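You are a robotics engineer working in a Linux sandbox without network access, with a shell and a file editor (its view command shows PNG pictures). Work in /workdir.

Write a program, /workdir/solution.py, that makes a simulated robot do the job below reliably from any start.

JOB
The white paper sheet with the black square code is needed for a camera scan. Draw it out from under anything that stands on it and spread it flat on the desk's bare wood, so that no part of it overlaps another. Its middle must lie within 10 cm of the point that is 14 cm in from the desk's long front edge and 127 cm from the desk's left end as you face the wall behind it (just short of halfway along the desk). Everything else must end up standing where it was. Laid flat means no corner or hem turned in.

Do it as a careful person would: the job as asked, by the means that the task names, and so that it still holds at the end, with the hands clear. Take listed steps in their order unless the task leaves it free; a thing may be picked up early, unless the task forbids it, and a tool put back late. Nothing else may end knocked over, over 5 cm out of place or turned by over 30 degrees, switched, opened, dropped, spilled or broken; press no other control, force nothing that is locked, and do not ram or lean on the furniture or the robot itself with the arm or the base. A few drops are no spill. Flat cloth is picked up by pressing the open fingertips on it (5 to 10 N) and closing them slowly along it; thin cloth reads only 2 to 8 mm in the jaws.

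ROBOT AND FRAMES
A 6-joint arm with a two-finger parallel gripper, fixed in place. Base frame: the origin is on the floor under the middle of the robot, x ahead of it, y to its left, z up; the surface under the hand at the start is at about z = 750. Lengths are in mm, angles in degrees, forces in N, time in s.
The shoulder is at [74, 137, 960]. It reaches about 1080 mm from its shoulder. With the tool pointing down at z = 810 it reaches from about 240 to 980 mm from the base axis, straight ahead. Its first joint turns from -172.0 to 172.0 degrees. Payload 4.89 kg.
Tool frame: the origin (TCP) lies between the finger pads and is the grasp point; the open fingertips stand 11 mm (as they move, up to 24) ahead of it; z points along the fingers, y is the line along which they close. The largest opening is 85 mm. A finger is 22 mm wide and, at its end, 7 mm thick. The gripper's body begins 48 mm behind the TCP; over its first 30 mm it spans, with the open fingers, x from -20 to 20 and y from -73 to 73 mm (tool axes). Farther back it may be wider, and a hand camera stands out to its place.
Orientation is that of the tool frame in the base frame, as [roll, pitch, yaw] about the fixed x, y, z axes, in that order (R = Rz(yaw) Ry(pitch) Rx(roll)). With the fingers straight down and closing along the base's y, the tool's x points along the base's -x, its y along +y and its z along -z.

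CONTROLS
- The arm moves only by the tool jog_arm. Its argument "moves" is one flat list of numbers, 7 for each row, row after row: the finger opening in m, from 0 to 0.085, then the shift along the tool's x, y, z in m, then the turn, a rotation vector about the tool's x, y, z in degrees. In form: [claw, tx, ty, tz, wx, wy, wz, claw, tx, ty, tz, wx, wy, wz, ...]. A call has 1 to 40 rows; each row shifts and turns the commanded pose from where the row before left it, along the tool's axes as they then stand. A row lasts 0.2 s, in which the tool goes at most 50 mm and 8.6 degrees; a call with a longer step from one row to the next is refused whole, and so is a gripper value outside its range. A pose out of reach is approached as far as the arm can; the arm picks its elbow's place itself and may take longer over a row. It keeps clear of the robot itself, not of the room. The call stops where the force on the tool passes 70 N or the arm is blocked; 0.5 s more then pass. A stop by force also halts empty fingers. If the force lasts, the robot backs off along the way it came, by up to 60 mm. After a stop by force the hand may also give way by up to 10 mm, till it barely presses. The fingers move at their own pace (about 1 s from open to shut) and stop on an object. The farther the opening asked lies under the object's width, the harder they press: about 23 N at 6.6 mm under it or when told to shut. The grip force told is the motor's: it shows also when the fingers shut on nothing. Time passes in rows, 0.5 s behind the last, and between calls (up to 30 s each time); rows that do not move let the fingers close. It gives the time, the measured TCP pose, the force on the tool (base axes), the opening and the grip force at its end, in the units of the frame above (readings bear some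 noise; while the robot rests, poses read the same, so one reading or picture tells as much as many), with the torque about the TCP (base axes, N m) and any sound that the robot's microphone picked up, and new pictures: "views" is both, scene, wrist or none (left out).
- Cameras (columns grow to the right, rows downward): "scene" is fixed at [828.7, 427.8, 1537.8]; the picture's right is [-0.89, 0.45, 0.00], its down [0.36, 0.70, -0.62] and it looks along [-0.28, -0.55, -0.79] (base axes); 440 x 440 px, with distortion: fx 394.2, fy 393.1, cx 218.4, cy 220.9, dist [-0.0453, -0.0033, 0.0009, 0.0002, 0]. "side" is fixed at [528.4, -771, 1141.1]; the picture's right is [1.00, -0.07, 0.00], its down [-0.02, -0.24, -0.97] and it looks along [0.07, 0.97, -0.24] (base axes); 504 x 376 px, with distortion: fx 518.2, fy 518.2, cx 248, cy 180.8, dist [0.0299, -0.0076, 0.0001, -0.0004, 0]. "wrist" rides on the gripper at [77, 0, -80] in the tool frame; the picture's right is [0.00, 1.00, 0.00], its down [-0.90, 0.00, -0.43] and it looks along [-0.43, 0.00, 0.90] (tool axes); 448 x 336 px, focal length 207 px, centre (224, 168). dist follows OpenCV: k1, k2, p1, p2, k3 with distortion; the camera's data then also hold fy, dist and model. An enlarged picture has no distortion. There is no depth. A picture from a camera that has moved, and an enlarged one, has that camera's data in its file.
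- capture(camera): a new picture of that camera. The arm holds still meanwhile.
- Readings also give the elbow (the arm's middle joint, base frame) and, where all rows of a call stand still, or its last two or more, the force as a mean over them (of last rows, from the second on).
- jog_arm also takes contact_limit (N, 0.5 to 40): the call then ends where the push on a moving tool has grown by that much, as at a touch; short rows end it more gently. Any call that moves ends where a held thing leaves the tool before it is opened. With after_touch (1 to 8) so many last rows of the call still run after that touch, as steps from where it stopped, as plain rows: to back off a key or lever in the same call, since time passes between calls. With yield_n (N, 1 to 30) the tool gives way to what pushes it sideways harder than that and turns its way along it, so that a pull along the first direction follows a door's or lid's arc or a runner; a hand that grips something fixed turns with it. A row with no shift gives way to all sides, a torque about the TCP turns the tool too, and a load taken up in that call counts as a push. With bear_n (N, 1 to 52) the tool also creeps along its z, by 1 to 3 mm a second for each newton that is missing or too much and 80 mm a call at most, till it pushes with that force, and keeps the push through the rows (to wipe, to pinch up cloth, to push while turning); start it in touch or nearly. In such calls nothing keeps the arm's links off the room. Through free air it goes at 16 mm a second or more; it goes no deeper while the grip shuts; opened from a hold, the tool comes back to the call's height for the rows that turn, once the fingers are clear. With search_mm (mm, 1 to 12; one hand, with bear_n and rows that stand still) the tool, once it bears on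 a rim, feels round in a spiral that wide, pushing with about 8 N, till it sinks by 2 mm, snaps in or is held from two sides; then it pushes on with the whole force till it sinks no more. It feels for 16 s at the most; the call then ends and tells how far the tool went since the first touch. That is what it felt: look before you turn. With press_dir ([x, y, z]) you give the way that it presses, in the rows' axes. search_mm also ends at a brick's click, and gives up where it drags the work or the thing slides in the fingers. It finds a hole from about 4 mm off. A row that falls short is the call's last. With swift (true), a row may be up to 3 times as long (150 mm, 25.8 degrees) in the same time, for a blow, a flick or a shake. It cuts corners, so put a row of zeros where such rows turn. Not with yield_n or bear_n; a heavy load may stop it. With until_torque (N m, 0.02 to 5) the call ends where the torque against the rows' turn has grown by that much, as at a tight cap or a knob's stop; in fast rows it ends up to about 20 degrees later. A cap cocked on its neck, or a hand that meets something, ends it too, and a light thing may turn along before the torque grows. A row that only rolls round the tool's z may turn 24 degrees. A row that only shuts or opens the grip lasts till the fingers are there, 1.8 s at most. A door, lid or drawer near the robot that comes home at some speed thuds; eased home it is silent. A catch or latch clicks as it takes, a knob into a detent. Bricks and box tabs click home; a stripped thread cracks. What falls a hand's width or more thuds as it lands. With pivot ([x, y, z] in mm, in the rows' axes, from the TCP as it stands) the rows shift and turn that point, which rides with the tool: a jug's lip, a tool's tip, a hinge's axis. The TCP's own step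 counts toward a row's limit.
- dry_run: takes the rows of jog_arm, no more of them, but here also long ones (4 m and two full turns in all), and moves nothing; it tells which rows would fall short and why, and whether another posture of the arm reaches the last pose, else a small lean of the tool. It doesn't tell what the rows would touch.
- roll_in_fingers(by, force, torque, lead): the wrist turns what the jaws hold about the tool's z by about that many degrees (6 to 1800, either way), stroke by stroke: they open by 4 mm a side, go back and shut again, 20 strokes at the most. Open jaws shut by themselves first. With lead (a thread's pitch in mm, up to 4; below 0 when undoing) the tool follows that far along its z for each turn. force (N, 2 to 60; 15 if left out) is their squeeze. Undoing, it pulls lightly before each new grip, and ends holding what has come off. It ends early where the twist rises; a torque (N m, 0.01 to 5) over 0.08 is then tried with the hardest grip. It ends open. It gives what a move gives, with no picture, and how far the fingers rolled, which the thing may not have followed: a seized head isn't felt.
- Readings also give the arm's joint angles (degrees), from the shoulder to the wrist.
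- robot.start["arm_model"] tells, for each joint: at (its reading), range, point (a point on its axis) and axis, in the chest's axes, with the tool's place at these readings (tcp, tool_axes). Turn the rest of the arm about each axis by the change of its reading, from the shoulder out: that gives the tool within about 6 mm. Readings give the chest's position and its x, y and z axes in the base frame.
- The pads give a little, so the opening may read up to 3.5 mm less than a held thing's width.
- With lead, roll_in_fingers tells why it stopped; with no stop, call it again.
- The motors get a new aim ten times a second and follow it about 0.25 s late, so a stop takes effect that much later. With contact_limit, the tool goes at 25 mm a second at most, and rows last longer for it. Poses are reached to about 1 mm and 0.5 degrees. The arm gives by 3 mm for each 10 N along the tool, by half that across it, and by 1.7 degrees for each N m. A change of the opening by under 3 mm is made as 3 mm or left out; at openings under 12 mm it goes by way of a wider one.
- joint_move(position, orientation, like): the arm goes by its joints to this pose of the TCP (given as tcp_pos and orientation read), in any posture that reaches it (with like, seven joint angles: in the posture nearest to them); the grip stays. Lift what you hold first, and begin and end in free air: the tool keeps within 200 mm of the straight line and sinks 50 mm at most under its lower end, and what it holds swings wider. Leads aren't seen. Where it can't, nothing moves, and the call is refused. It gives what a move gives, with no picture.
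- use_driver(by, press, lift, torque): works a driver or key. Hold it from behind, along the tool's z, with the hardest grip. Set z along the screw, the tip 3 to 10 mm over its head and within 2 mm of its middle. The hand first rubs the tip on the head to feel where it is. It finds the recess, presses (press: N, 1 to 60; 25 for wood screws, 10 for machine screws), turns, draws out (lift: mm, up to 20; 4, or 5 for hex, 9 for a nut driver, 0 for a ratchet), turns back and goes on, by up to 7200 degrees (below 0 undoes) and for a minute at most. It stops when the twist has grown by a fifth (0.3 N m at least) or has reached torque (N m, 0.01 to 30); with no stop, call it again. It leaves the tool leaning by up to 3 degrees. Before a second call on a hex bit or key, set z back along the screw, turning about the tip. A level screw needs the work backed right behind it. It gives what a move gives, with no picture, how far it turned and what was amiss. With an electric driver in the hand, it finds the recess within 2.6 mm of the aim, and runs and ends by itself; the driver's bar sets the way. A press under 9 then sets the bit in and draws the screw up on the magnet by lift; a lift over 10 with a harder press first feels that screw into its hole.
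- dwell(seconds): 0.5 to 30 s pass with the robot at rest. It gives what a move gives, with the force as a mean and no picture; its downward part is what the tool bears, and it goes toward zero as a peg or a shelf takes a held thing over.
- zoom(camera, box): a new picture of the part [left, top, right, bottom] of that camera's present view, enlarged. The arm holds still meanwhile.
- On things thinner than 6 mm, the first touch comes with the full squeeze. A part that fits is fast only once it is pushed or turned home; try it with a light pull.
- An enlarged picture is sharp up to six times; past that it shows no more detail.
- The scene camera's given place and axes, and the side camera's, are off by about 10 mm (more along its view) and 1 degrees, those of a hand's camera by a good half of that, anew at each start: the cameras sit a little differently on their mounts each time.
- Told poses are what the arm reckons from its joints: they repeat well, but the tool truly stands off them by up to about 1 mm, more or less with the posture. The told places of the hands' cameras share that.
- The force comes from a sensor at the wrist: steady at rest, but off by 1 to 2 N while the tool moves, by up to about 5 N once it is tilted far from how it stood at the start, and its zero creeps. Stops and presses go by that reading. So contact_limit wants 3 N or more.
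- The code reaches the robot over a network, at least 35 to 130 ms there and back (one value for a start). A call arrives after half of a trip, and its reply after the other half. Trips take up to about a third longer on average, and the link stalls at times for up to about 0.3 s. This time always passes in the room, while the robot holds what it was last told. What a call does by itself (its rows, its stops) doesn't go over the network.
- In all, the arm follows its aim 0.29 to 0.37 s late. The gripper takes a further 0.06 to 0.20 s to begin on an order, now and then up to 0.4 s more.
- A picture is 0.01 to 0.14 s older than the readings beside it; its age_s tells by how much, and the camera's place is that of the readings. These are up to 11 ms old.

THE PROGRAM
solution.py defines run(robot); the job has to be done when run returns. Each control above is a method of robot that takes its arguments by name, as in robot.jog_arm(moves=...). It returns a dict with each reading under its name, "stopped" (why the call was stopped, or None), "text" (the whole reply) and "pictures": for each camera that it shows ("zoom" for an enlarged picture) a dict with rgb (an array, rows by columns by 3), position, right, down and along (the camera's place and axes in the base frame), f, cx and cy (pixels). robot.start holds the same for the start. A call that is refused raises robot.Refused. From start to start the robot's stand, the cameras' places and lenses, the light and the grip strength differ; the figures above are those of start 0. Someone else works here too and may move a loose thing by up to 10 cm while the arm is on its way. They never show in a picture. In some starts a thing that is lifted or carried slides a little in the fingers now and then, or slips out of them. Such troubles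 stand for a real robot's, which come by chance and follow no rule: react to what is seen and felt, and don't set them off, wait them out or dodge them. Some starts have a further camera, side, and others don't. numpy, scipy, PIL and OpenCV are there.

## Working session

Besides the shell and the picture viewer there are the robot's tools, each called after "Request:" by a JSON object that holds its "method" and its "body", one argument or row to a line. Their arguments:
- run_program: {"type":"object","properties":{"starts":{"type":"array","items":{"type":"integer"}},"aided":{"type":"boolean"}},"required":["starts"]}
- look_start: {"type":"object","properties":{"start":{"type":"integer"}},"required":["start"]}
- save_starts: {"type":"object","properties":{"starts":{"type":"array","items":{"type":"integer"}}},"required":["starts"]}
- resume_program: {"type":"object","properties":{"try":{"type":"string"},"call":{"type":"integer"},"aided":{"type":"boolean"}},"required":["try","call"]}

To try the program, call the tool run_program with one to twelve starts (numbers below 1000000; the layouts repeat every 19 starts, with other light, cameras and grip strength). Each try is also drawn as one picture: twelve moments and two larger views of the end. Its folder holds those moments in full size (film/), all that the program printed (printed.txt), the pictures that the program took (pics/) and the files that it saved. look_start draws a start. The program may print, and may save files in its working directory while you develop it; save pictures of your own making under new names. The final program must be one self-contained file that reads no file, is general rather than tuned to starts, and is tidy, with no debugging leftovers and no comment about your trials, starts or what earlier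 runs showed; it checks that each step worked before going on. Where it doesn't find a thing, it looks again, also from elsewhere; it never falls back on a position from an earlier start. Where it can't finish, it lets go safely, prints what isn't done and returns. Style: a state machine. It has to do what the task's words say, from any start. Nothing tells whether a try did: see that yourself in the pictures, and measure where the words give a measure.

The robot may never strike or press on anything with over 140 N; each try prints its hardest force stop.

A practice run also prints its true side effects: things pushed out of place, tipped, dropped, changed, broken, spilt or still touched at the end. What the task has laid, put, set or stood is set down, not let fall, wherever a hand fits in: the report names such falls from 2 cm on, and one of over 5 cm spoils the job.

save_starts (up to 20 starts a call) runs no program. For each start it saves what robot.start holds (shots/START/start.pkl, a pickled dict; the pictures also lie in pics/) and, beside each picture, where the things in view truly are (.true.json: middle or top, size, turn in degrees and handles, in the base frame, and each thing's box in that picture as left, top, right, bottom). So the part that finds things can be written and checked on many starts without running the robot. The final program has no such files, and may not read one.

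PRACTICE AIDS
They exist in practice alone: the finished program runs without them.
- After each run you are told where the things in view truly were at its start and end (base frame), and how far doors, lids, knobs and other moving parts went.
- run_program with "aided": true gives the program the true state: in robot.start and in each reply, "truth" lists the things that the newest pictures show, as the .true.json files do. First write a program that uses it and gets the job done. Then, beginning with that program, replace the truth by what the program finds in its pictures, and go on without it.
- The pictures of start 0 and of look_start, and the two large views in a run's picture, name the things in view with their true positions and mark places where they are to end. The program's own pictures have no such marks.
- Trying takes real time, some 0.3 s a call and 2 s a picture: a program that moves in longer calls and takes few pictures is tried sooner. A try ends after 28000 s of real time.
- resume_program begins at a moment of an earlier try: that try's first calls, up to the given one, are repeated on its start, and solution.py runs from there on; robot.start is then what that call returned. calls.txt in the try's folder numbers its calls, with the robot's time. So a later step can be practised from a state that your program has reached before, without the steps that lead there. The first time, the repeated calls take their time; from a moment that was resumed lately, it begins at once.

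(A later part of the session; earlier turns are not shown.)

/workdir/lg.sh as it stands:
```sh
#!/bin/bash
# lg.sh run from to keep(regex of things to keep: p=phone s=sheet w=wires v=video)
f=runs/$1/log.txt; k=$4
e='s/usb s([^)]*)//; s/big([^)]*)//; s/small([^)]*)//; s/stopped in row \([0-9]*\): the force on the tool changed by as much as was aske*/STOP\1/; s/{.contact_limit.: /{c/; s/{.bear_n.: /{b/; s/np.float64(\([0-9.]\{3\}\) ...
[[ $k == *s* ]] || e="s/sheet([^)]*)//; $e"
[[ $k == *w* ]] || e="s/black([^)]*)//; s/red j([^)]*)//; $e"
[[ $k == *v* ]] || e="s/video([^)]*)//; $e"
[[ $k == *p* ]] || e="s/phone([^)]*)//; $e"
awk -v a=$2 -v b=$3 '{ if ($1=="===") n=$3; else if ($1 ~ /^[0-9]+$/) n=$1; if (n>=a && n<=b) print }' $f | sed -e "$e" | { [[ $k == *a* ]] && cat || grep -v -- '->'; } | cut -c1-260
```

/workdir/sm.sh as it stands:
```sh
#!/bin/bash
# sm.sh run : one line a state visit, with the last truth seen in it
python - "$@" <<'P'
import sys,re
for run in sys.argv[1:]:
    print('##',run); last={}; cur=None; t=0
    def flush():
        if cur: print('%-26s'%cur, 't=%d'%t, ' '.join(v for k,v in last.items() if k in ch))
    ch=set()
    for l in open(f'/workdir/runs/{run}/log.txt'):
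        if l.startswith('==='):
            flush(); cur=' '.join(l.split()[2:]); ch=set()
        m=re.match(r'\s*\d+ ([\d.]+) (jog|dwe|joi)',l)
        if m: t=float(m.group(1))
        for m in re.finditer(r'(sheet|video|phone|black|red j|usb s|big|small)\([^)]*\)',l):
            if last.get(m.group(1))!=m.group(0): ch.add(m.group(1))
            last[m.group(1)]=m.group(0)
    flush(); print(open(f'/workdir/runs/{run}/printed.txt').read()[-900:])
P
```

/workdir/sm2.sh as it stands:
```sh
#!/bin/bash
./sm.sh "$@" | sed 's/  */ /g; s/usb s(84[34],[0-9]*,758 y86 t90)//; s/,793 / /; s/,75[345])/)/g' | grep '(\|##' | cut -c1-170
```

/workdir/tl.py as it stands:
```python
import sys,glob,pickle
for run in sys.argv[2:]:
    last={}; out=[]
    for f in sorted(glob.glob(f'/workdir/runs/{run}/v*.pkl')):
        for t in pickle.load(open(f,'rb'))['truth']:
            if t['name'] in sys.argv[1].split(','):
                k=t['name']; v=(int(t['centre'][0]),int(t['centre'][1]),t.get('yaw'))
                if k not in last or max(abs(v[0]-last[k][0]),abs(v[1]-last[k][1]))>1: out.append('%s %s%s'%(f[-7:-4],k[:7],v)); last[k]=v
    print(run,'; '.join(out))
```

Request:
{"method": "run_program", "body": {
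  "starts": [10,12,14,15,16,17],
  "aided": true
}}

```text
start 10: the program ran to its end; ended at 470 s after 291 calls; force stops 0; side effects: none; picture: runs/054_start10/film.png
truly, at the start (base frame, mm): marker sheet middle [917.0, -37.0, 753.0], its own corners [[877.0, 140.0, 753.0], [763.0, -134.0, 753.0], [957.0, -215.0, 753.0], [1071.0, 60.0, 754.0]], 100% lying open; desk front strip top [600.0, -420.0, 750.0], turned -90.0 degrees
truly, at the end (base frame, mm): marker sheet middle [615.0, -123.0, 750.0], its own corners [[509.0, 24.0, 750.0], [511.0, -273.0, 750.0], [721.0, -271.0, 750.0], [719.0, 26.0, 750.0]], 100% lying open; desk front strip top [600.0, -420.0, 750.0], turned -90.0 degrees; lock nut middle [856.0, -206.0, 877.0], turned -90.0 degrees; aisle side propeller middle [850.0, -190.0, 870.0], turned -90.0 degrees; aisle side small motor middle [856.0, -206.0, 857.0], turned to 0.0 degrees (shut 0.0, open 360.0); phone middle [938.0, -67.0, 828.0], turned -92.0 degrees; inner whip aerial middle [968.0, 36.0, 874.0], turned to -0.3 degrees (shut 0.0, open 75.0); receiver power button middle [945.0, 16.0, 825.0], slid to -0.0 (shut 0.0, open 1.0); receiver search button middle [941.0, 16.0, 811.0], slid to -0.0 (shut 0.0, open 1.0); receiver band button middle [937.0, 16.0, 798.0], slid to -0.0 (shut 0.0, open 1.0); propeller nut middle [1034.0, -36.0, 911.0], turned -90.0 degrees; receiver channel button middle [933.0, 17.0, 784.0], slid to -0.0 (shut 0.0, open 1.0); receiver record button middle [928.0, 17.0, 770.0], slid to -0.0 (shut 0.0, open 1.0); outer whip aerial middle [970.0, 112.0, 877.0], turned to -0.3 degrees (shut 0.0, open 75.0); cream flight battery middle [983.0, -190.0, 881.0], turned -90.0 degrees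; phone stand middle [974.0, -68.0, 785.0], turned to 44.0 degrees (shut 0.0, open 44.0)
truly, parts that move: aisle side small motor turns from 0 (shut) to 360 (open) degrees: 0 at the start, 0 to 0 on the way, 0 at the end; battery strap turns from 0 (shut) to 150 (open) degrees: -0 at the start, -0 to -0 on the way, -0 at the end; outer small motor turns from 0 (shut) to 360 (open) degrees: -0 at the start, -0 to -0 on the way, -0 at the end; phone stand turns from 0 (shut) to 44 (open) degrees: 44 at the start, 43.6 to 44 on the way, 44 at the end; inner whip aerial turns from 0 (shut) to 75 (open) degrees: -0 at the start, -0.3 to -0 on the way, -0.3 at the end; receiver power button slides from 0 (shut) to 1 (open) mm: -0 at the start, -0 to -0 on the way, -0 at the end; receiver search button slides from 0 (shut) to 1 (open) mm: -0 at the start, -0 to -0 on the way, -0 at the end; receiver band button slides from 0 (shut) to 1 (open) mm: -0 at the start, -0 to -0 on the way, -0 at the end
The phone has slipped; taking a new hold.
The phone has slipped; taking a new hold.
Done: the sheet lies flat in its place and the other things are back where they were.

start 12: the program ran to its end; ended at 473 s after 279 calls; force stops 0; side effects: none; picture: runs/054_start12/film.png
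truly, at the start (base frame, mm): marker sheet middle [917.0, 63.0, 753.0], its own corners [[877.0, 240.0, 753.0], [763.0, -34.0, 753.0], [957.0, -115.0, 753.0], [1071.0, 160.0, 754.0]], 100% lying open; desk front strip top [600.0, -320.0, 750.0], turned -90.0 degrees; lock nut middle [857.0, -106.0, 877.0], turned -90.0 degrees; aisle side propeller middle [851.0, -90.0, 870.0], turned -90.0 degrees; aisle side small motor middle [857.0, -106.0, 857.0], turned to 0.0 degrees (shut 0.0, open 360.0); phone middle [930.0, 24.0, 828.0], turned -93.0 degrees; cream flight battery middle [984.0, -90.0, 881.0], turned -90.0 degrees; phone stand middle [965.0, 22.0, 784.0], turned to 44.0 degrees (shut 0.0, open 44.0); inner whip aerial middle [962.0, 131.0, 875.0], turned to -0.0 degrees (shut 0.0, open 75.0); outer propeller middle [948.0, -293.0, 870.0], turned -90.0 degrees; long-legged drone middle [1015.0, -132.0, 828.0], turned -90.0 degrees; desk mat middle [984.0, -28.0, 751.0], turned -88.0 degrees; propeller nut middle [1035.0, 64.0, 911.0], turned -90.0 degrees; video receiver middle [938.0, 172.0, 793.0], turned -89.0 degrees; inner heavy motor middle [1035.0, 64.0, 864.0], turned to -0.0 degrees (shut 0.0, open 360.0); outer whip aerial middle [961.0, 208.0, 877.0], turned to -0.0 degrees (shut 0.0, open 75.0)
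truly, at the end (base frame, mm): marker sheet middle [614.0, -30.0, 750.0], its own corners [[509.0, 119.0, 750.0], [509.0, -178.0, 750.0], [719.0, -178.0, 750.0], [719.0, 119.0, 750.0]], 100% lying open; desk front strip top [600.0, -320.0, 750.0], turned -90.0 degrees; lock nut middle [856.0, -106.0, 877.0], turned -90.0 degrees; aisle side propeller middle [850.0, -90.0, 870.0], turned -90.0 degrees; aisle side small motor middle [856.0, -106.0, 857.0], turned to -0.0 degrees (shut 0.0, open 360.0); phone middle [937.0, 33.0, 828.0], turned -94.0 degrees; inner whip aerial middle [971.0, 142.0, 874.0], turned to -0.3 degrees (shut 0.0, open 75.0); receiver power button middle [950.0, 121.0, 825.0], slid to -0.0 (shut 0.0, open 1.0); receiver search button middle [946.0, 120.0, 811.0], slid to -0.0 (shut 0.0, open 1.0); receiver band button middle [942.0, 120.0, 798.0], slid to -0.0 (shut 0.0, open 1.0); propeller nut middle [1034.0, 64.0, 911.0], turned -90.0 degrees; receiver channel button middle [938.0, 120.0, 784.0], slid to -0.0 (shut 0.0, open 1.0); outer whip aerial middle [966.0, 219.0, 877.0], turned to -0.3 degrees (shut 0.0, open 75.0); receiver record button middle [934.0, 120.0, 770.0], slid to -0.0 (shut 0.0, open 1.0); cream flight battery middle [983.0, -90.0, 881.0], turned -90.0 degrees; phone stand middle [973.0, 30.0, 785.0], turned to 44.0 degrees (shut 0.0, open 44.0)
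truly, parts that move: aisle side small motor turns from 0 (shut) to 360 (open) degrees: 0 at the start, 0 to 0 on the way, -0 at the end; phone stand turns from 0 (shut) to 44 (open) degrees: 44 at the start, 43.8 to 44 on the way, 44 at the end; inner whip aerial turns from 0 (shut) to 75 (open) degrees: -0 at the start, -0.3 to -0 on the way, -0.3 at the end; inner heavy motor turns from 0 (shut) to 360 (open) degrees: -0 at the start, -0 to -0 on the way, 0 at the end; outer whip aerial turns from 0 (shut) to 75 (open) degrees: -0 at the start, -0.3 to -0 on the way, -0.3 at the end; battery strap turns from 0 (shut) to 150 (open) degrees: -0 at the start, -0 to -0 on the way, -0 at the end; outer small motor turns from 0 (shut) to 360 (open) degrees: -0 at the start, -0 to -0 on the way, -0 at the end; receiver power button slides from 0 (shut) to 1 (open) mm: -0 at the start, -0 to -0 on the way, -0 at the end
The phone has slipped; taking a new hold.
The phone has slipped; taking a new hold.
Done: the sheet lies flat in its place and the other things are back where they were.

start 14: the program ran to its end; ended at 425 s after 242 calls; force stops 0; side effects: none; picture: runs/054_start14/film.png
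truly, at the start (base frame, mm): marker sheet middle [917.0, 13.0, 753.0], its own corners [[877.0, 190.0, 753.0], [763.0, -84.0, 753.0], [957.0, -165.0, 753.0], [1071.0, 110.0, 754.0]], 100% lying open; desk front strip top [600.0, -370.0, 750.0], turned -90.0 degrees; propeller nut middle [659.0, 347.0, 907.0], turned -90.0 degrees; aisle side heavy motor middle [659.0, 347.0, 860.0], turned to -0.0 degrees (shut 0.0, open 360.0); usb stick middle [844.0, 245.0, 758.0], turned -4.0 degrees
truly, at the end (base frame, mm): marker sheet middle [613.0, -82.0, 750.0], its own corners [[508.0, 67.0, 750.0], [508.0, -230.0, 750.0], [718.0, -230.0, 750.0], [718.0, 67.0, 750.0]], 100% lying open; desk front strip top [600.0, -370.0, 750.0], turned -90.0 degrees; lock nut middle [856.0, -156.0, 877.0], turned -90.0 degrees; aisle side propeller middle [850.0, -140.0, 870.0], turned -90.0 degrees; aisle side small motor middle [856.0, -156.0, 857.0], turned to -0.0 degrees (shut 0.0, open 360.0); phone middle [937.0, -17.0, 829.0], turned -92.0 degrees; inner whip aerial middle [965.0, 86.0, 874.0], turned to -0.2 degrees (shut 0.0, open 75.0); receiver power button middle [942.0, 66.0, 825.0], slid to -0.0 (shut 0.0, open 1.0); receiver search button middle [938.0, 66.0, 811.0], slid to -0.0 (shut 0.0, open 1.0); receiver band button middle [934.0, 66.0, 798.0], slid to -0.0 (shut 0.0, open 1.0); receiver channel button middle [930.0, 66.0, 784.0], slid to -0.0 (shut 0.0, open 1.0); propeller nut middle [1034.0, 14.0, 911.0], turned -90.0 degrees; outer whip aerial middle [966.0, 163.0, 877.0], turned to -0.2 degrees (shut 0.0, open 75.0); receiver record button middle [926.0, 67.0, 770.0], slid to -0.0 (shut 0.0, open 1.0); cream flight battery middle [983.0, -140.0, 881.0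], turned -90.0 degrees; phone stand middle [973.0, -18.0, 785.0], turned to 43.7 degrees (shut 0.0, open 44.0)
truly, parts that move: aisle side heavy motor turns from 0 (shut) to 360 (open) degrees: -0 at the start, -0 to -0 on the way, 0 at the end; aisle side small motor turns from 0 (shut) to 360 (open) degrees: 0 at the start, 0 to 0 on the way, -0 at the end; battery strap turns from 0 (shut) to 150 (open) degrees: -0 at the start, -0 to -0 on the way, -0 at the end; phone stand turns from 0 (shut) to 44 (open) degrees: 44 at the start, 43.5 to 44 on the way, 43.7 at the end; inner whip aerial turns from 0 (shut) to 75 (open) degrees: -0 at the start, -0.2 to -0 on the way, -0.2 at the end; receiver power button slides from 0 (shut) to 1 (open) mm: -0 at the start, -0 to -0 on the way, -0 at the end; receiver search button slides from 0 (shut) to 1 (open) mm: -0 at the start, -0 to -0 on the way, -0 at the end; receiver band button slides from 0 (shut) to 1 (open) mm: -0 at the start, -0 to -0 on the way, -0 at the end
Done: the sheet lies flat in its place and the other things are back where they were.

start 15: the program ran to its end; ended at 405 s after 241 calls; force stops 0; side effects: none; picture: runs/054_start15/film.png
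truly, at the start (base frame, mm): marker sheet middle [917.0, -37.0, 753.0], its own corners [[877.0, 140.0, 753.0], [763.0, -134.0, 753.0], [957.0, -215.0, 753.0], [1071.0, 59.0, 754.0]], 100% lying open; desk front strip top [600.0, -420.0, 750.0], turned -90.0 degrees; propeller nut middle [659.0, 297.0, 907.0], turned -90.0 degrees; aisle side heavy motor middle [659.0, 297.0, 860.0], turned to -0.0 degrees (shut 0.0, open 360.0); usb stick middle [844.0, 194.0, 758.0], turned -4.0 degrees
truly, at the end (base frame, mm): marker sheet middle [614.0, -128.0, 750.0], its own corners [[509.0, 21.0, 750.0], [508.0, -276.0, 750.0], [718.0, -277.0, 750.0], [719.0, 20.0, 750.0]], 100% lying open; desk front strip top [600.0, -420.0, 750.0], turned -90.0 degrees; lock nut middle [856.0, -206.0, 877.0], turned -90.0 degrees; aisle side propeller middle [850.0, -190.0, 870.0], turned -90.0 degrees; aisle side small motor middle [856.0, -206.0, 857.0], turned to -0.0 degrees (shut 0.0, open 360.0); phone middle [937.0, -69.0, 828.0], turned -94.0 degrees; inner whip aerial middle [964.0, 36.0, 874.0], turned to -0.2 degrees (shut 0.0, open 75.0); receiver power button middle [941.0, 17.0, 825.0], slid to -0.0 (shut 0.0, open 1.0); receiver search button middle [937.0, 17.0, 811.0], slid to -0.0 (shut 0.0, open 1.0); receiver band button middle [933.0, 17.0, 798.0], slid to -0.0 (shut 0.0, open 1.0); receiver channel button middle [928.0, 17.0, 784.0], slid to -0.0 (shut 0.0, open 1.0); propeller nut middle [1034.0, -36.0, 911.0], turned -90.0 degrees; receiver record button middle [924.0, 17.0, 770.0], slid to -0.0 (shut 0.0, open 1.0); outer whip aerial middle [968.0, 113.0, 877.0], turned to -0.3 degrees (shut 0.0, open 75.0); cream flight battery middle [983.0, -191.0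, 881.0], turned -90.0 degrees; phone stand middle [973.0, -71.0, 785.0], turned to 44.0 degrees (shut 0.0, open 44.0)
truly, parts that move: aisle side heavy motor turns from 0 (shut) to 360 (open) degrees: -0 at the start, -0 to -0 on the way, 0 at the end; aisle side small motor turns from 0 (shut) to 360 (open) degrees: 0 at the start, 0 to 0 on the way, -0 at the end; battery strap turns from 0 (shut) to 150 (open) degrees: -0 at the start, -0 to -0 on the way, -0 at the end; phone stand turns from 0 (shut) to 44 (open) degrees: 44 at the start, 43.7 to 44 on the way, 44 at the end; inner whip aerial turns from 0 (shut) to 75 (open) degrees: -0 at the start, -0.2 to -0 on the way, -0.2 at the end; receiver power button slides from 0 (shut) to 1 (open) mm: -0 at the start, -0 to -0 on the way, -0 at the end; receiver search button slides from 0 (shut) to 1 (open) mm: -0 at the start, -0 to -0 on the way, -0 at the end; receiver band button slides from 0 (shut) to 1 (open) mm: -0 at the start, -0 to -0 on the way, -0 at the end
Done: the sheet lies flat in its place and the other things are back where they were.

start 16: the program ran to its end; ended at 478 s after 288 calls; force stops 0; side effects: none; picture: runs/054_start16/film.png
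truly, at the start (base frame, mm): marker sheet middle [917.0, 13.0, 753.0], its own corners [[877.0, 190.0, 753.0], [763.0, -84.0, 753.0], [957.0, -165.0, 753.0], [1071.0, 110.0, 754.0]], 100% lying open; desk front strip top [600.0, -370.0, 750.0], turned -90.0 degrees; flight pack middle [760.0, -582.0, 768.0], turned -97.0 degrees
truly, at the end (base frame, mm): marker sheet middle [613.0, -87.0, 750.0], its own corners [[509.0, 62.0, 750.0], [508.0, -235.0, 750.0], [718.0, -236.0, 750.0], [719.0, 61.0, 750.0]], 100% lying open; desk front strip top [600.0, -370.0, 750.0], turned -90.0 degrees; lock nut middle [856.0, -156.0, 877.0], turned -90.0 degrees; aisle side propeller middle [850.0, -140.0, 870.0], turned -90.0 degrees; aisle side small motor middle [856.0, -156.0, 857.0], turned to -0.0 degrees (shut 0.0, open 360.0); phone middle [940.0, -17.0, 828.0], turned -93.0 degrees; inner whip aerial middle [968.0, 84.0, 874.0], turned to -0.3 degrees (shut 0.0, open 75.0); receiver power button middle [946.0, 63.0, 825.0], slid to -0.0 (shut 0.0, open 1.0); receiver search button middle [941.0, 63.0, 811.0], slid to -0.0 (shut 0.0, open 1.0); receiver band button middle [937.0, 63.0, 798.0], slid to -0.0 (shut 0.0, open 1.0); propeller nut middle [1034.0, 14.0, 911.0], turned -90.0 degrees; receiver channel button middle [933.0, 63.0, 784.0], slid to -0.0 (shut 0.0, open 1.0); outer whip aerial middle [967.0, 160.0, 877.0], turned to -0.3 degrees (shut 0.0, open 75.0); receiver record button middle [929.0, 63.0, 770.0], slid to -0.0 (shut 0.0, open 1.0); cream flight battery middle [983.0, -140.0, 881.0], turned -90.0 degrees; phone stand middle [975.0, -19.0, 784.0], turned to 44.0 degrees (shut 0.0, open 44.0)
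truly, parts that move: aisle side small motor turns from 0 (shut) to 360 (open) degrees: 0 at the start, 0 to 0 on the way, -0 at the end; battery strap turns from 0 (shut) to 150 (open) degrees: -0 at the start, -0 to -0 on the way, -0 at the end; receiver power button slides from 0 (shut) to 1 (open) mm: -0 at the start, -0 to -0 on the way, -0 at the end; outer small motor turns from 0 (shut) to 360 (open) degrees: -0 at the start, -0 to -0 on the way, -0 at the end; receiver search button slides from 0 (shut) to 1 (open) mm: -0 at the start, -0 to -0 on the way, -0 at the end; receiver band button slides from 0 (shut) to 1 (open) mm: -0 at the start, -0 to -0 on the way, -0 at the end; phone stand turns from 0 (shut) to 44 (open) degrees: 44 at the start, 43.8 to 44 on the way, 44 at the end; receiver channel button slides from 0 (shut) to 1 (open) mm: -0 at the start, -0 to -0 on the way, -0 at the end
The phone has slipped; taking a new hold.
The phone has slipped; taking a new hold.
Done: the sheet lies flat in its place and the other things are back where they were.

start 17: the program ran to its end; ended at 439 s after 256 calls; force stops 0; side effects: none; picture: runs/054_start17/film.png
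truly, at the start (base frame, mm): marker sheet middle [917.0, 13.0, 753.0], its own corners [[877.0, 190.0, 753.0], [763.0, -84.0, 753.0], [957.0, -165.0, 753.0], [1071.0, 110.0, 754.0]], 100% lying open; desk front strip top [600.0, -370.0, 750.0], turned -90.0 degrees; lock nut middle [857.0, -156.0, 877.0], turned -90.0 degrees; flight pack middle [760.0, -582.0, 768.0], turned -97.0 degrees; aisle side propeller middle [851.0, -140.0, 870.0], turned -90.0 degrees; aisle side small motor middle [857.0, -156.0, 857.0], turned to 0.0 degrees (shut 0.0, open 360.0)
truly, at the end (base frame, mm): marker sheet middle [609.0, -83.0, 750.0], its own corners [[501.0, 63.0, 752.0], [507.0, -234.0, 750.0], [717.0, -230.0, 750.0], [711.0, 67.0, 750.0]], 100% lying open; desk front strip top [600.0, -370.0, 750.0], turned -90.0 degrees; lock nut middle [856.0, -156.0, 877.0], turned -90.0 degrees; aisle side propeller middle [850.0, -140.0, 870.0], turned -90.0 degrees; aisle side small motor middle [856.0, -156.0, 857.0], turned to 0.0 degrees (shut 0.0, open 360.0); phone middle [936.0, -17.0, 828.0], turned -93.0 degrees; inner whip aerial middle [969.0, 91.0, 874.0], turned to -0.3 degrees (shut 0.0, open 75.0); receiver power button middle [947.0, 70.0, 825.0], slid to -0.0 (shut 0.0, open 1.0); receiver search button middle [943.0, 70.0, 811.0], slid to -0.0 (shut 0.0, open 1.0); receiver band button middle [939.0, 70.0, 798.0], slid to -0.0 (shut 0.0, open 1.0); propeller nut middle [1034.0, 14.0, 911.0], turned -90.0 degrees; receiver channel button middle [935.0, 70.0, 784.0], slid to -0.0 (shut 0.0, open 1.0); outer whip aerial middle [968.0, 167.0, 877.0], turned to -0.3 degrees (shut 0.0, open 75.0); receiver record button middle [931.0, 70.0, 770.0], slid to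 -0.0 (shut 0.0, open 1.0); phone stand middle [972.0, -19.0, 785.0], turned to 43.8 degrees (shut 0.0, open 44.0); cream flight battery middle [983.0, -140.0, 881.0], turned -90.0 degrees
truly, parts that move: aisle side small motor turns from 0 (shut) to 360 (open) degrees: 0 at the start, 0 to 0 on the way, 0 at the end; battery strap turns from 0 (shut) to 150 (open) degrees: -0 at the start, -0 to -0 on the way, -0 at the end; receiver power button slides from 0 (shut) to 1 (open) mm: -0 at the start, -0 to -0 on the way, -0 at the end; receiver search button slides from 0 (shut) to 1 (open) mm: -0 at the start, -0 to -0 on the way, -0 at the end; receiver band button slides from 0 (shut) to 1 (open) mm: -0 at the start, -0 to -0 on the way, -0 at the end; outer small motor turns from 0 (shut) to 360 (open) degrees: -0 at the start, -0 to -0 on the way, 0 at the end; phone stand turns from 0 (shut) to 44 (open) degrees: 44 at the start, 43.6 to 44 on the way, 43.8 at the end; inner whip aerial turns from 0 (shut) to 75 (open) degrees: -0 at the start, -0.3 to -0 on the way, -0.3 at the end
Done: the sheet lies flat in its place and the other things are back where they were.
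```

```bash
cd /workdir; python tl.py "usb stick,black jumper wire,red jumper wire,video receiver" 054_start10 054_start12 054_start14 054_start15 054_start16 054_start17 | cut -c1-330; ./sm2.sh 054_start17 | cut -c1-220
```

```text
054_start10 009 video r(938, 72, -89.0); 013 usb sti(844, 195, -4.0); 035 black j(1006, -23, None); 038 red jum(1017, -26, None); 085 video r(819, 78, -87.0); 094 video r(811, 76, -93.0); 096 black j(874, -25, None); 098 red jum(885, -28, None); 129 black j(1005, -24, None); 129 red jum(1007, -27, None); 147 video r(942, 86, -89
054_start12 009 video r(938, 172, -89.0); 035 black j(1006, 77, None); 038 red jum(1017, 74, None); 067 usb sti(844, 295, -4.0); 102 video r(819, 178, -87.0); 111 video r(810, 176, -93.0); 113 black j(875, 76, None); 115 red jum(886, 74, None); 146 red jum(1006, 74, None); 146 black j(1007, 74, None); 164 video r(942, 187, -89.0
054_start14 009 video r(938, 122, -89.0); 035 black j(1006, 27, None); 038 red jum(1017, 24, None); 050 usb sti(844, 245, -4.0); 085 video r(823, 130, -85.0); 094 video r(812, 126, -92.0); 096 black j(879, 26, None); 098 red jum(890, 24, None); 129 black j(1004, 24, None); 129 red jum(1006, 22, None); 147 video r(940, 136, -89.0
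054_start15 009 video r(938, 72, -89.0); 035 black j(1006, -24, None); 038 red jum(1017, -26, None); 050 usb sti(844, 194, -4.0); 085 video r(823, 82, -84.0); 094 video r(811, 78, -91.0); 096 black j(878, -21, None); 098 red jum(889, -24, None); 129 black j(1004, -24, None); 129 red jum(1007, -26, None); 147 video r(941, 85, -90
054_start16 009 video r(938, 122, -89.0); 013 usb sti(844, 245, -4.0); 035 black j(1006, 27, None); 035 red jum(1017, 24, None); 131 video r(823, 128, -87.0); 131 black j(897, 34, None); 140 video r(813, 126, -93.0); 140 black j(876, 25, None); 142 red jum(887, 22, None); 193 video r(942, 137, -89.0); 204 video r(892, 142, -129.
054_start17 009 video r(938, 122, -89.0); 035 black j(1006, 27, None); 038 red jum(1017, 24, None); 050 usb sti(844, 245, -4.0); 085 video r(822, 131, -84.0); 094 video r(809, 127, -92.0); 096 black j(875, 28, None); 098 red jum(886, 26, None); 150 video r(939, 136, -89.0); 161 video r(862, 120, -102.0); 175 video r(941, 132, -8
## 054_start17
0 FIND_SHEET t=2 sheet(917,13,-22.6 top754 c0=753)
2 CALIBRATE t=23 small(857,-156) phone(930,-26,828 y-3 t77) video(938,122 y1 t73) big(1035,14)
27 PARK_PHONE t=104 phone(700,-324,826 y-3 t81) video(939,122 y1 t73) black(1006,27) red j(1017,24) 
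64 PARK_PHONE t=105 phone(706,-324,825 y-3 t77)
66 DRAW_SHEET t=141 sheet(816,21,-16.2 top754 c0=754) video(826,132 y7 t73) big(1034,14) black(906,44) red j(917,43) 
83 DRAW_SHEET t=155 sheet(783,19,-25.0 top754 c0=751) small(856,-156) video(809,127 y-2 t73) black(875,28) red j(886,26)
92 DRAW_SHEET t=157 sheet(783,19,-25.1 top755 c0=752)
98 RETURN_WIRES t=222 video(810,127 y-2 t73) black(1004,25) red j(1006,22)
131 FREE_SHEET t=258 sheet(838,24,-24.1 top757 c0=755) video(939,136 y1 t80)
148 FREE_SHEET t=278 sheet(749,19,-30.0 top754 c0=752) video(862,120 y-12 t80)
159 FREE_SHEET t=304 sheet(749,19,-30.0 top756 c0=756) video(941,132 y1 t79)
179 OPEN_STAND t=328 video(945,132 y1 t73)
191 LAY_SHEET t=353 sheet(609,-84,1.2 top753 c0=752)
205 RETURN_PHONE t=421 phone(932,-16,829 y-3 t81)
242 RETURN_PHONE t=422 phone(936,-17,828 y-3 t78)
```

View /workdir/runs/054_start17/film.png

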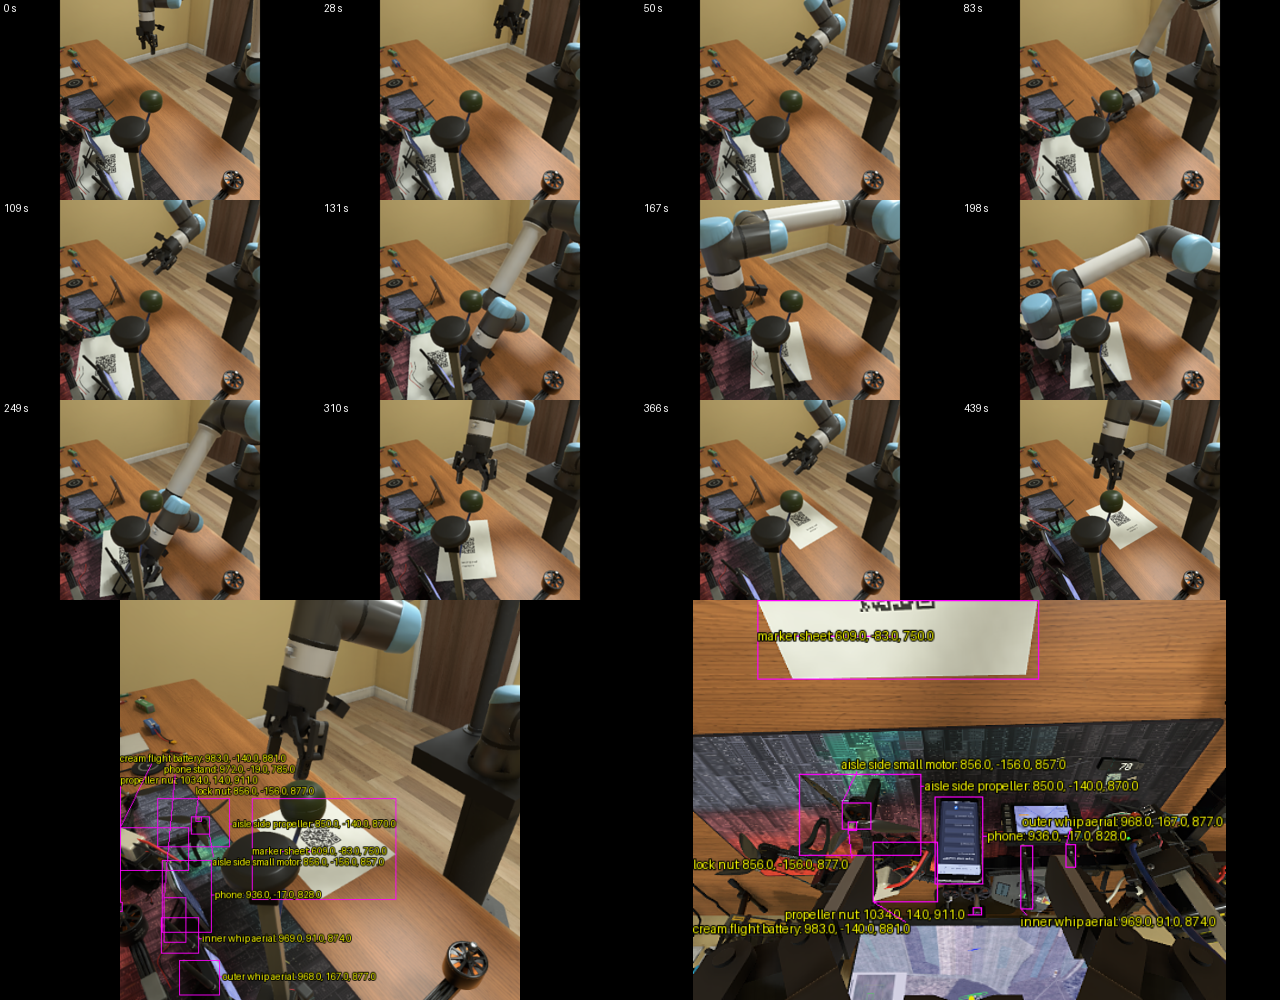

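```bash
cd /workdir && ./sm2.sh 054_start16 054_start10 054_start12 054_start14 054_start15 | cut -c1-170 | grep -v -e CALIB -e FIND_SHEET; cat tw2.sh; ./tw2.sh 054_start17 | cut -c1-200
```

```text
## 054_start16
27 PARK_PHONE t=81 phone(870,-3,829 y0 t79) black(1006,27) red j(1017,24)
55 PARK_PHONE t=112 phone(808,-2,829 y1 t79) video(939,122 y1 t73)
79 PARK_PHONE t=160 phone(700,-328,826 y-4 t80)
110 PARK_PHONE t=161 phone(706,-328,825 y-4 t77)
112 DRAW_SHEET t=196 sheet(810,18,-19.8 top754 c0=753) video(827,129 y4 t73)  big(1034,14) black(902,36) red j(913,34)
129 DRAW_SHEET t=210 sheet(784,18,-26.7 top754 c0=753) small(856,-156) video(813,126 y-3 t73) black(877,25) red j(888,22)
138 DRAW_SHEET t=212 sheet(783,18,-26.9 top754 c0=753) black(876,25)
140 FIND_WIRES t=214 red j(887,22)
142 RETURN_WIRES t=277 sheet(784,18,-26.8 top754 c0=753) video(814,126 y-3 t73) black(1005,25) red j(1007,21)
175 FREE_SHEET t=314 sheet(828,18,-21.7 top754 c0=753) video(942,137 y1 t77) black(1005,25) red j(1007,21)
191 FREE_SHEET t=334 sheet(741,23,-22.8 top754 c0=750) video(892,142 y-39 t73) black(1004,25)
202 FREE_SHEET t=359 sheet(741,23,-22.8 top754 c0=750) video(944,125 y1 t73) black(1005,25)
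223 LAY_SHEET t=389 sheet(614,-87,-0.2 top750 c0=750)
237 RETURN_PHONE t=460 phone(934,-17,829 y-4 t81)
274 RETURN_PHONE t=461 phone(940,-17,828 y-3 t77)
## 054_start10
27 PARK_PHONE t=101 phone(700,-366,826 y-3 t81) video(939,72 y1 t73) black(1006,-23) red j(1017,-26)
64 PARK_PHONE t=102 phone(705,-367,825 y-3 t77)
66 DRAW_SHEET t=135 sheet(807,-32,-20.3 top754 c0=753) video(824,78 y3 t73)  big(1034,-36) black(897,-16) red j(909,-17)
83 DRAW_SHEET t=148 sheet(782,-32,-26.4 top754 c0=753) small(856,-206) video(811,76 y-3 t73) black(874,-25) red j(885,-28)
96 RETURN_WIRES t=212 black(1005,-24) red j(1007,-27)
129 FREE_SHEET t=247 sheet(801,-32,-24.1 top754 c0=753) video(942,86 y1 t78) red j(1008,-27)
145 FREE_SHEET t=266 sheet(714,-28,-24.7 top754 c0=750) video(898,95 y-37 t76)
156 FREE_SHEET t=291 sheet(713,-28,-24.6 top754 c0=750) video(944,78 y-1 t76)
174 OPEN_STAND t=315 video(946,78 y-1 t73)
186 LAY_SHEET t=338 sheet(616,-124,0.6 top750 c0=750)
196 LAY_SHEET t=342 sheet(615,-124,0.4 top750 c0=750)
200 RETURN_PHONE t=394 phone(779,-53,826 y-3 t81)
231 RETURN_PHONE t=422 phone(828,-53,829 y-3 t81)
252 RETURN_PHONE t=452 phone(935,-67,829 y-3 t81)
277 RETURN_PHONE t=453 phone(938,-67,828 y-2 t78)
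## 054_start12
27 PARK_PHONE t=72 phone(937,24,829 y-2 t81) black(1006,76) red j(1017,74)
46 PARK_PHONE t=129 phone(702,-272,826 y-2 t80) video(939,172 y1 t73) 
81 PARK_PHONE t=130 phone(707,-272,825 y-2 t77)
83 DRAW_SHEET t=165 sheet(808,68,-19.7 top754 c0=753) video(824,179 y4 t73) big(1034,64) black(900,87) red j(911,85) 
100 DRAW_SHEET t=179 sheet(782,68,-26.0 top754 c0=753) small(856,-106) video(810,176 y-3 t73) black(875,76) red j(886,74)
109 DRAW_SHEET t=180 sheet(781,68,-26.0 top754 c0=752)
113 RETURN_WIRES t=245 black(1007,74) red j(1006,74)
146 FREE_SHEET t=283 sheet(844,76,-25.4 top763 c0=753) video(943,187 y1 t74)
162 FREE_SHEET t=303 sheet(756,68,-32.9 top754 c0=752) video(869,166 y-7 t74)
173 FREE_SHEET t=330 sheet(757,68,-33.0 top754 c0=752) video(945,182 y4 t73) black(1007,75)
195 LAY_SHEET t=361 sheet(615,-30,0.0 top750 c0=750)
205 LAY_SHEET t=364 sheet(614,-30,0.0 top750 c0=750)
209 RETURN_PHONE t=427 phone(933,48,829 y-3 t81)
244 RETURN_PHONE t=454 phone(934,34,829 y-4 t81)
265 RETURN_PHONE t=455 phone(937,33,828 y-4 t78)
## 054_start14
27 PARK_PHONE t=106 phone(699,-326,826 y-3 t81) black(1006,27) red j(1017,24) 
64 PARK_PHONE t=107 phone(704,-327,825 y-3 t77)
66 DRAW_SHEET t=144 sheet(814,20,-17.8 top754 c0=753) video(827,130 y5 t73) big(1034,14) black(905,40) red j(917,39) 
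83 DRAW_SHEET t=158 sheet(785,18,-25.1 top754 c0=753) small(856,-156) video(812,126 y-2 t73) black(879,26) red j(890,24)
96 RETURN_WIRES t=226 sheet(786,18,-25.3 top754 c0=753) black(1004,24) red j(1006,22)
129 FREE_SHEET t=262 sheet(813,18,-23.2 top754 c0=753) video(940,136 y1 t76)
145 FREE_SHEET t=282 sheet(726,24,-23.6 top754 c0=750) video(897,144 y-36 t73)
156 FREE_SHEET t=307 sheet(725,24,-23.7 top754 c0=750) video(942,128 y-1 t73)
177 LAY_SHEET t=337 sheet(613,-82,0.0 top751 c0=750)
191 RETURN_PHONE t=406 phone(933,-17,829 y-3 t81)
228 RETURN_PHONE t=407 phone(937,-17,829 y-2 t78)
## 054_start15
27 PARK_PHONE t=104 phone(699,-374,826 y-3 t81) black(1006,-24) red j(1017,-26) 
64 PARK_PHONE t=105 phone(704,-374,825 y-2 t77)
66 DRAW_SHEET t=140 sheet(818,-28,-15.5 top754 c0=753) video(826,83 y8 t73) big(1034,-36) black(908,-4) red j(919,-5) 
83 DRAW_SHEET t=155 sheet(785,-31,-24.6 top754 c0=753) small(856,-206) video(811,78 y-1 t73) black(878,-21) red j(889,-23)
92 DRAW_SHEET t=158 sheet(784,-31,-24.7 top754 c0=752)
96 RETURN_WIRES t=220 sheet(785,-31,-24.8 top754 c0=752) black(1005,-24) red j(1007,-26)
127 RETURN_WIRES t=222 black(1004,-24)
129 FREE_SHEET t=254 sheet(798,-32,-23.5 top754 c0=753) video(941,85 y1 t76) black(1005,-24)
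145 FREE_SHEET t=273 sheet(711,-28,-23.5 top754 c0=750) video(904,91 y-31 t73)
156 FREE_SHEET t=295 video(943,79 y-2 t73)
176 LAY_SHEET t=323 sheet(614,-128,-0.4 top750 c0=750)
186 LAY_SHEET t=326 sheet(614,-128,-0.2 top750 c0=750)
190 RETURN_PHONE t=388 phone(934,-68,829 y-4 t81)
227 RETURN_PHONE t=389 phone(937,-69,828 y-4 t78)
#!/bin/bash
python - "$@" <<'P'
import sys,re
for run in sys.argv[1:]:
    print('##',run)
    for l in open(f'/workdir/runs/{run}/log.txt'):
        if ('bear_n' in l or 'zoom' in l):
            m=re.match(r'\s*(\d+) \S+ jog \[(.*?)\] \[.*?\] F \[(.*?)\]',l); s=re.search(r'sheet\((.*?)\)',l); v=re.search(r'video\((.*?) t',l); u=re.search(r'usb s\((.*?) t',l)
            if m:
                p=[float(x) for x in m.group(2).split(',')]; f=[float(x) for x in m.group(3).split(',')]
                print(m.group(1),'%.0f,%.0f F%.0f,%.0f,%.0f'%(p[0],p[1],*f),s and s.group(1),v and v.group(1))
            elif s: print('   see',s.group(1),'usb',u and u.group(1),*re.findall(r'(?:big|small)\(.*?\)',l))
P
## 054_start17
   see 917,13,-22.6 top754 c0=753 usb None small(857,-156)
   see 917,13,-22.6 top754 c0=753 usb None small(857,-156)
   see 917,13,-22.6 top754 c0=753 usb None small(857,-156)
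   see 917,13,-22.6 top754 c0=753 usb None small(857,-156)
   see 917,13,-22.6 top754 c0=753 usb None small(857,-156) big(1035,14)
   see 917,13,-22.6 top754 c0=753 usb None
   see 917,13,-22.6 top754 c0=753 usb None small(857,-156)
   see 917,13,-22.6 top754 c0=753 usb None small(857,-156)
   see 917,13,-22.6 top754 c0=753 usb None small(857,-156)
   see 917,13,-22.6 top754 c0=753 usb None small(857,-156)
   see 917,13,-22.6 top754 c0=753 usb None small(857,-156)
   see 917,13,-22.6 top754 c0=753 usb None small(857,-156)
   see 917,13,-22.6 top754 c0=753 usb None small(857,-156)
   see 917,13,-22.6 top754 c0=753 usb None small(857,-156)
   see 917,13,-22.6 top754 c0=753 usb None small(857,-156)
75 892,132 F-1,-0,7 917,13,-22.6 top754 c0=753 939,122,793 y1
76 893,132 F-2,-1,13 917,13,-22.6 top754 c0=753 939,122,793 y1
77 876,133 F17,-2,22 904,13,-21.8 top761 c0=758 924,123,793 y2
78 843,138 F14,-3,20 872,16,-20.5 top757 c0=757 889,127,793 y3
79 828,139 F13,-3,21 870,20,-14.8 top758 c0=758 876,132,793 y8
80 801,141 F13,-1,22 842,22,-14.8 top756 c0=756 850,134,793 y8
81 778,139 F12,0,21 816,21,-16.2 top754 c0=754 826,132,793 y7
   see 810,20,-16.8 top755 c0=753 usb None small(856,-156)
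89 741,61 F-4,0,13 811,20,-16.6 top756 c0=755 822,131,793 y6
90 719,70 F4,-2,11 783,19,-25.0 top754 c0=751 809,127,793 y-2
   see 783,19,-25.1 top755 c0=752 usb None small(856,-156)
   see 783,19,-25.1 top755 c0=752 usb None big(1034,14) small(856,-156)
   see 783,19,-25.1 top755 c0=752 usb None small(856,-156)
   see 783,19,-25.1 top755 c0=752 usb None big(1034,14) small(856,-156)
105 889,34 F0,-0,3 783,19,-25.1 top755 c0=752 809,127,793 y-2
106 912,33 F-2,-1,3 783,19,-25.1 top755 c0=752 810,127,793 y-2
110 905,35 F0,-0,3 783,19,-25.1 top755 c0=752 810,127,793 y-2
111 927,32 F-3,-0,4 783,19,-25.1 top755 c0=752 810,127,793 y-2
115 920,33 F-0,-0,4 783,19,-25.1 top755 c0=752 810,127,793 y-2
116 944,31 F-3,-0,5 783,19,-25.1 top755 c0=752 810,127,793 y-2
120 925,32 F-1,-0,5 783,19,-25.1 top755 c0=752 810,127,793 y-2
121 944,32 F-3,-0,2 783,19,-25.1 top755 c0=752 810,127,793 y-2
122 964,32 F-2,-1,3 783,19,-25.1 top755 c0=752 810,127,793 y-2
123 984,32 F-3,-1,2 783,19,-25.1 top755 c0=752 810,127,793 y-2
124 1005,32 F-3,-1,2 783,19,-25.1 top755 c0=752 None
   see 783,19,-25.1 top755 c0=752 usb None small(856,-156)
   see 783,19,-25.1 top755 c0=752 usb None big(1034,14) small(856,-156)
   see 783,19,-25.1 top755 c0=752 usb None small(856,-156)
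   see 783,19,-25.1 top755 c0=752 usb None small(856,-156)
   see 838,24,-24.3 top757 c0=755 usb None small(856,-156) big(1034,14)
   see 838,24,-24.3 top757 c0=755 usb None small(856,-156)
156 752,45 F-3,-0,11 838,24,-24.3 top757 c0=755 939,136,793 y1
157 664,49 F4,-0,10 749,19,-30.0 top754 c0=752 862,120,793 y-12
   see 748,19,-30.1 top756 c0=756 usb None small(856,-156)
   see 748,19,-30.1 top756 c0=756 usb None small(856,-156)
   see 749,19,-30.0 top756 c0=756 usb None small(856,-156) big(1034,14)
   see 749,19,-30.0 top756 c0=756 usb None small(856,-156)
   see 749,19,-30.0 top756 c0=756 usb None small(856,-156) big(1034,14)
   see 749,19,-30.0 top756 c0=756 usb None small(856,-156) big(1034,14)
186 932,129 F-1,-1,13 749,19,-30.0 top756 c0=756 941,132,793 y1
187 945,130 F-3,-1,10 749,19,-30.0 top756 c0=756 945,132,793 y1
   see 749,19,-30.0 top756 c0=756 usb None small(856,-156) big(1034,14)
   see 749,19,-30.0 top756 c0=756 usb None small(856,-156)
197 753,21 F-3,-0,11 749,19,-30.0 top757 c0=750 945,132,793 y1
198 683,-29 F2,1,10 680,-31,-30.1 top754 c0=751 945,132,793 y1
199 611,-80 F2,1,9 609,-84,1.2 top753 c0=752 945,132,793 y1
   see 609,-84,1.2 top753 c0=752 usb None
   see 609,-84,1.2 top753 c0=752 usb None small(856,-156)
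   see 609,-84,1.2 top753 c0=752 usb None small(856,-156)
   see 609,-84,1.2 top753 c0=752 usb None small(856,-156)
   see 609,-84,1.2 top753 c0=752 usb None small(856,-156)
   see 609,-84,1.2 top753 c0=752 usb None small(856,-156)
   see 609,-84,1.2 top753 c0=752 usb None small(856,-156)
   see 609,-84,1.2 top753 c0=752 usb None small(856,-156)
   see 609,-84,1.2 top753 c0=752 usb None
   see 609,-84,1.2 top753 c0=752 usb None small(856,-156)
   see 609,-84,1.2 top753 c0=752 usb None small(856,-156)
```

```bash
cd /workdir && ./lg.sh 054_start17 66 97 | cut -c1-260
```

```text
 66 zoom 
=== call 66 DRAW_SHEET
 67 109.4 jog [620.3,-133.3,1002.6] [-180.0,-60.0,-0.3] F [-0.4,-1.0,-0.4] op 85.2 0.0 
 68 114.0 joi [478.8,-131.1,1052.8] [179.8,0.1,-179.8] F [-0.1,-0.3,-0.5] op 85.2 0.0 
 69 116.1 jog [712.6,-16.3,1028.8] [-179.8,16.5,-172.6] F [-0.5,-0.5,-0.3] op 85.2 0.0 
 70 zoom 
 71 117.8 jog [683.2,31.4,904.4] [179.9,38.4,-179.6] F [-0.3,-0.7,0.2] op 30.4 0.0 
 72 119.8 jog [802.6,126.8,813.3] [179.9,37.9,179.9] F [-0.4,-0.9,-0.3] op 30.4 0.0 
 73 121.5 jog [892.5,132.6,796.5] [-179.8,38.0,-179.9] F [-0.9,-0.7,-0.1] op 30.4 0.1 
 74 123.4 jog [892.2,132.4,779.0] [-179.7,38.1,-179.9] F [-0.8,-0.4,1.1] op 30.4 0.0 {c3.5} STOP7 
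 75 124.7 jog [892.1,132.5,778.8] [-179.6,38.4,-179.8] F [-1.4,-0.4,7.2] op 30.4 0.1 {b7.0} 
 76 126.1 jog [892.8,132.3,778.5] [-179.9,38.4,-180.0] F [-2.1,-1.1,13.2] op 34.0 0.7 {b13.0} 
 77 128.4 jog [876.0,132.9,777.4] [-179.9,40.0,180.0] F [16.7,-1.8,21.6] op 37.6 0.0 {b22.0} 
 78 131.3 jog [843.2,137.8,777.4] [-179.1,37.4,-179.1] F [13.9,-2.8,20.4] op 37.6 0.1 {b22.0} 
 79 133.3 jog [827.5,138.6,777.9] [-179.9,38.1,-171.6] F [12.6,-3.3,21.4] op 37.9 1.2 {b22.0} 
 80 135.8 jog [801.0,140.7,777.9] [179.9,38.3,-171.7] F [13.1,-1.3,22.2] op 37.6 1.0 {b22.0} 
 81 138.1 jog [777.9,138.6,777.8] [179.5,37.6,-173.2] F [12.1,0.1,20.9] op 37.6 0.6 {b22.0} 
 82 139.5 jog [773.0,138.7,795.6] [178.7,35.9,-174.3] F [-0.4,-0.9,-0.3] op 37.2 0.1 
 83 141.2 jog [683.3,38.9,904.1] [180.0,38.3,-180.0] F [-0.3,-0.5,-0.5] op 37.2 0.0 
=== call 83 DRAW_SHEET
 84 142.9 jog [597.6,-7.5,1029.6] [-179.8,16.9,-172.0] F [0.4,-0.2,-0.5] op 84.8 0.1 
 85 zoom 
 86 144.8 jog [710.6,50.0,912.2] [-179.9,-0.2,-176.4] F [0.2,-0.6,0.1] op 0.0 29.6 
 87 146.9 jog [740.8,61.7,793.4] [-179.9,-0.2,-176.3] F [0.1,-0.8,0.5] op 0.0 30.1 
 88 149.0 jog [741.0,61.4,775.0] [-179.9,-0.1,-176.3] F [-0.3,-0.2,0.8] op 0.0 29.8 {c3.5} STOP7 
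 89 150.3 jog [741.3,61.4,774.8] [-179.9,0.0,-176.3] F [-4.0,0.2,13.3] op 0.0 30.2 {b12.0} 
 90 152.5 jog [719.1,70.1,774.8] [179.7,0.5,176.6] F [3.8,-2.4,11.3] op 0.0 29.2 {b12.0} 
 91 154.0 jog [716.8,71.0,798.3] [179.8,-0.1,176.6] F [-0.6,-0.2,-0.3] op 0.0 29.2 
 92 155.7 jog [696.3,61.1,973.6] [179.8,0.0,176.6] F [0.1,0.0,-0.1] op 0.0 29.8 
=== call 92 DRAW_SHEET
 93 157.3 jog [575.5,-6.9,1029.3] [179.9,17.1,-172.2] F [0.3,-0.6,-0.2] op 85.2 0.1 
 94 zoom 
=== call 94 FIND_WIRES
 95 160.0 jog [851.6,28.1,977.8] [-179.9,-13.0,-162.0] F [-0.3,0.0,-0.7] op 85.2 0.0 
 96 zoom 
 97 161.3 jog [836.2,20.4,955.1] [-179.6,-6.6,-154.3] F [0.0,-0.4,0.2] op 85.2 0.1 
```

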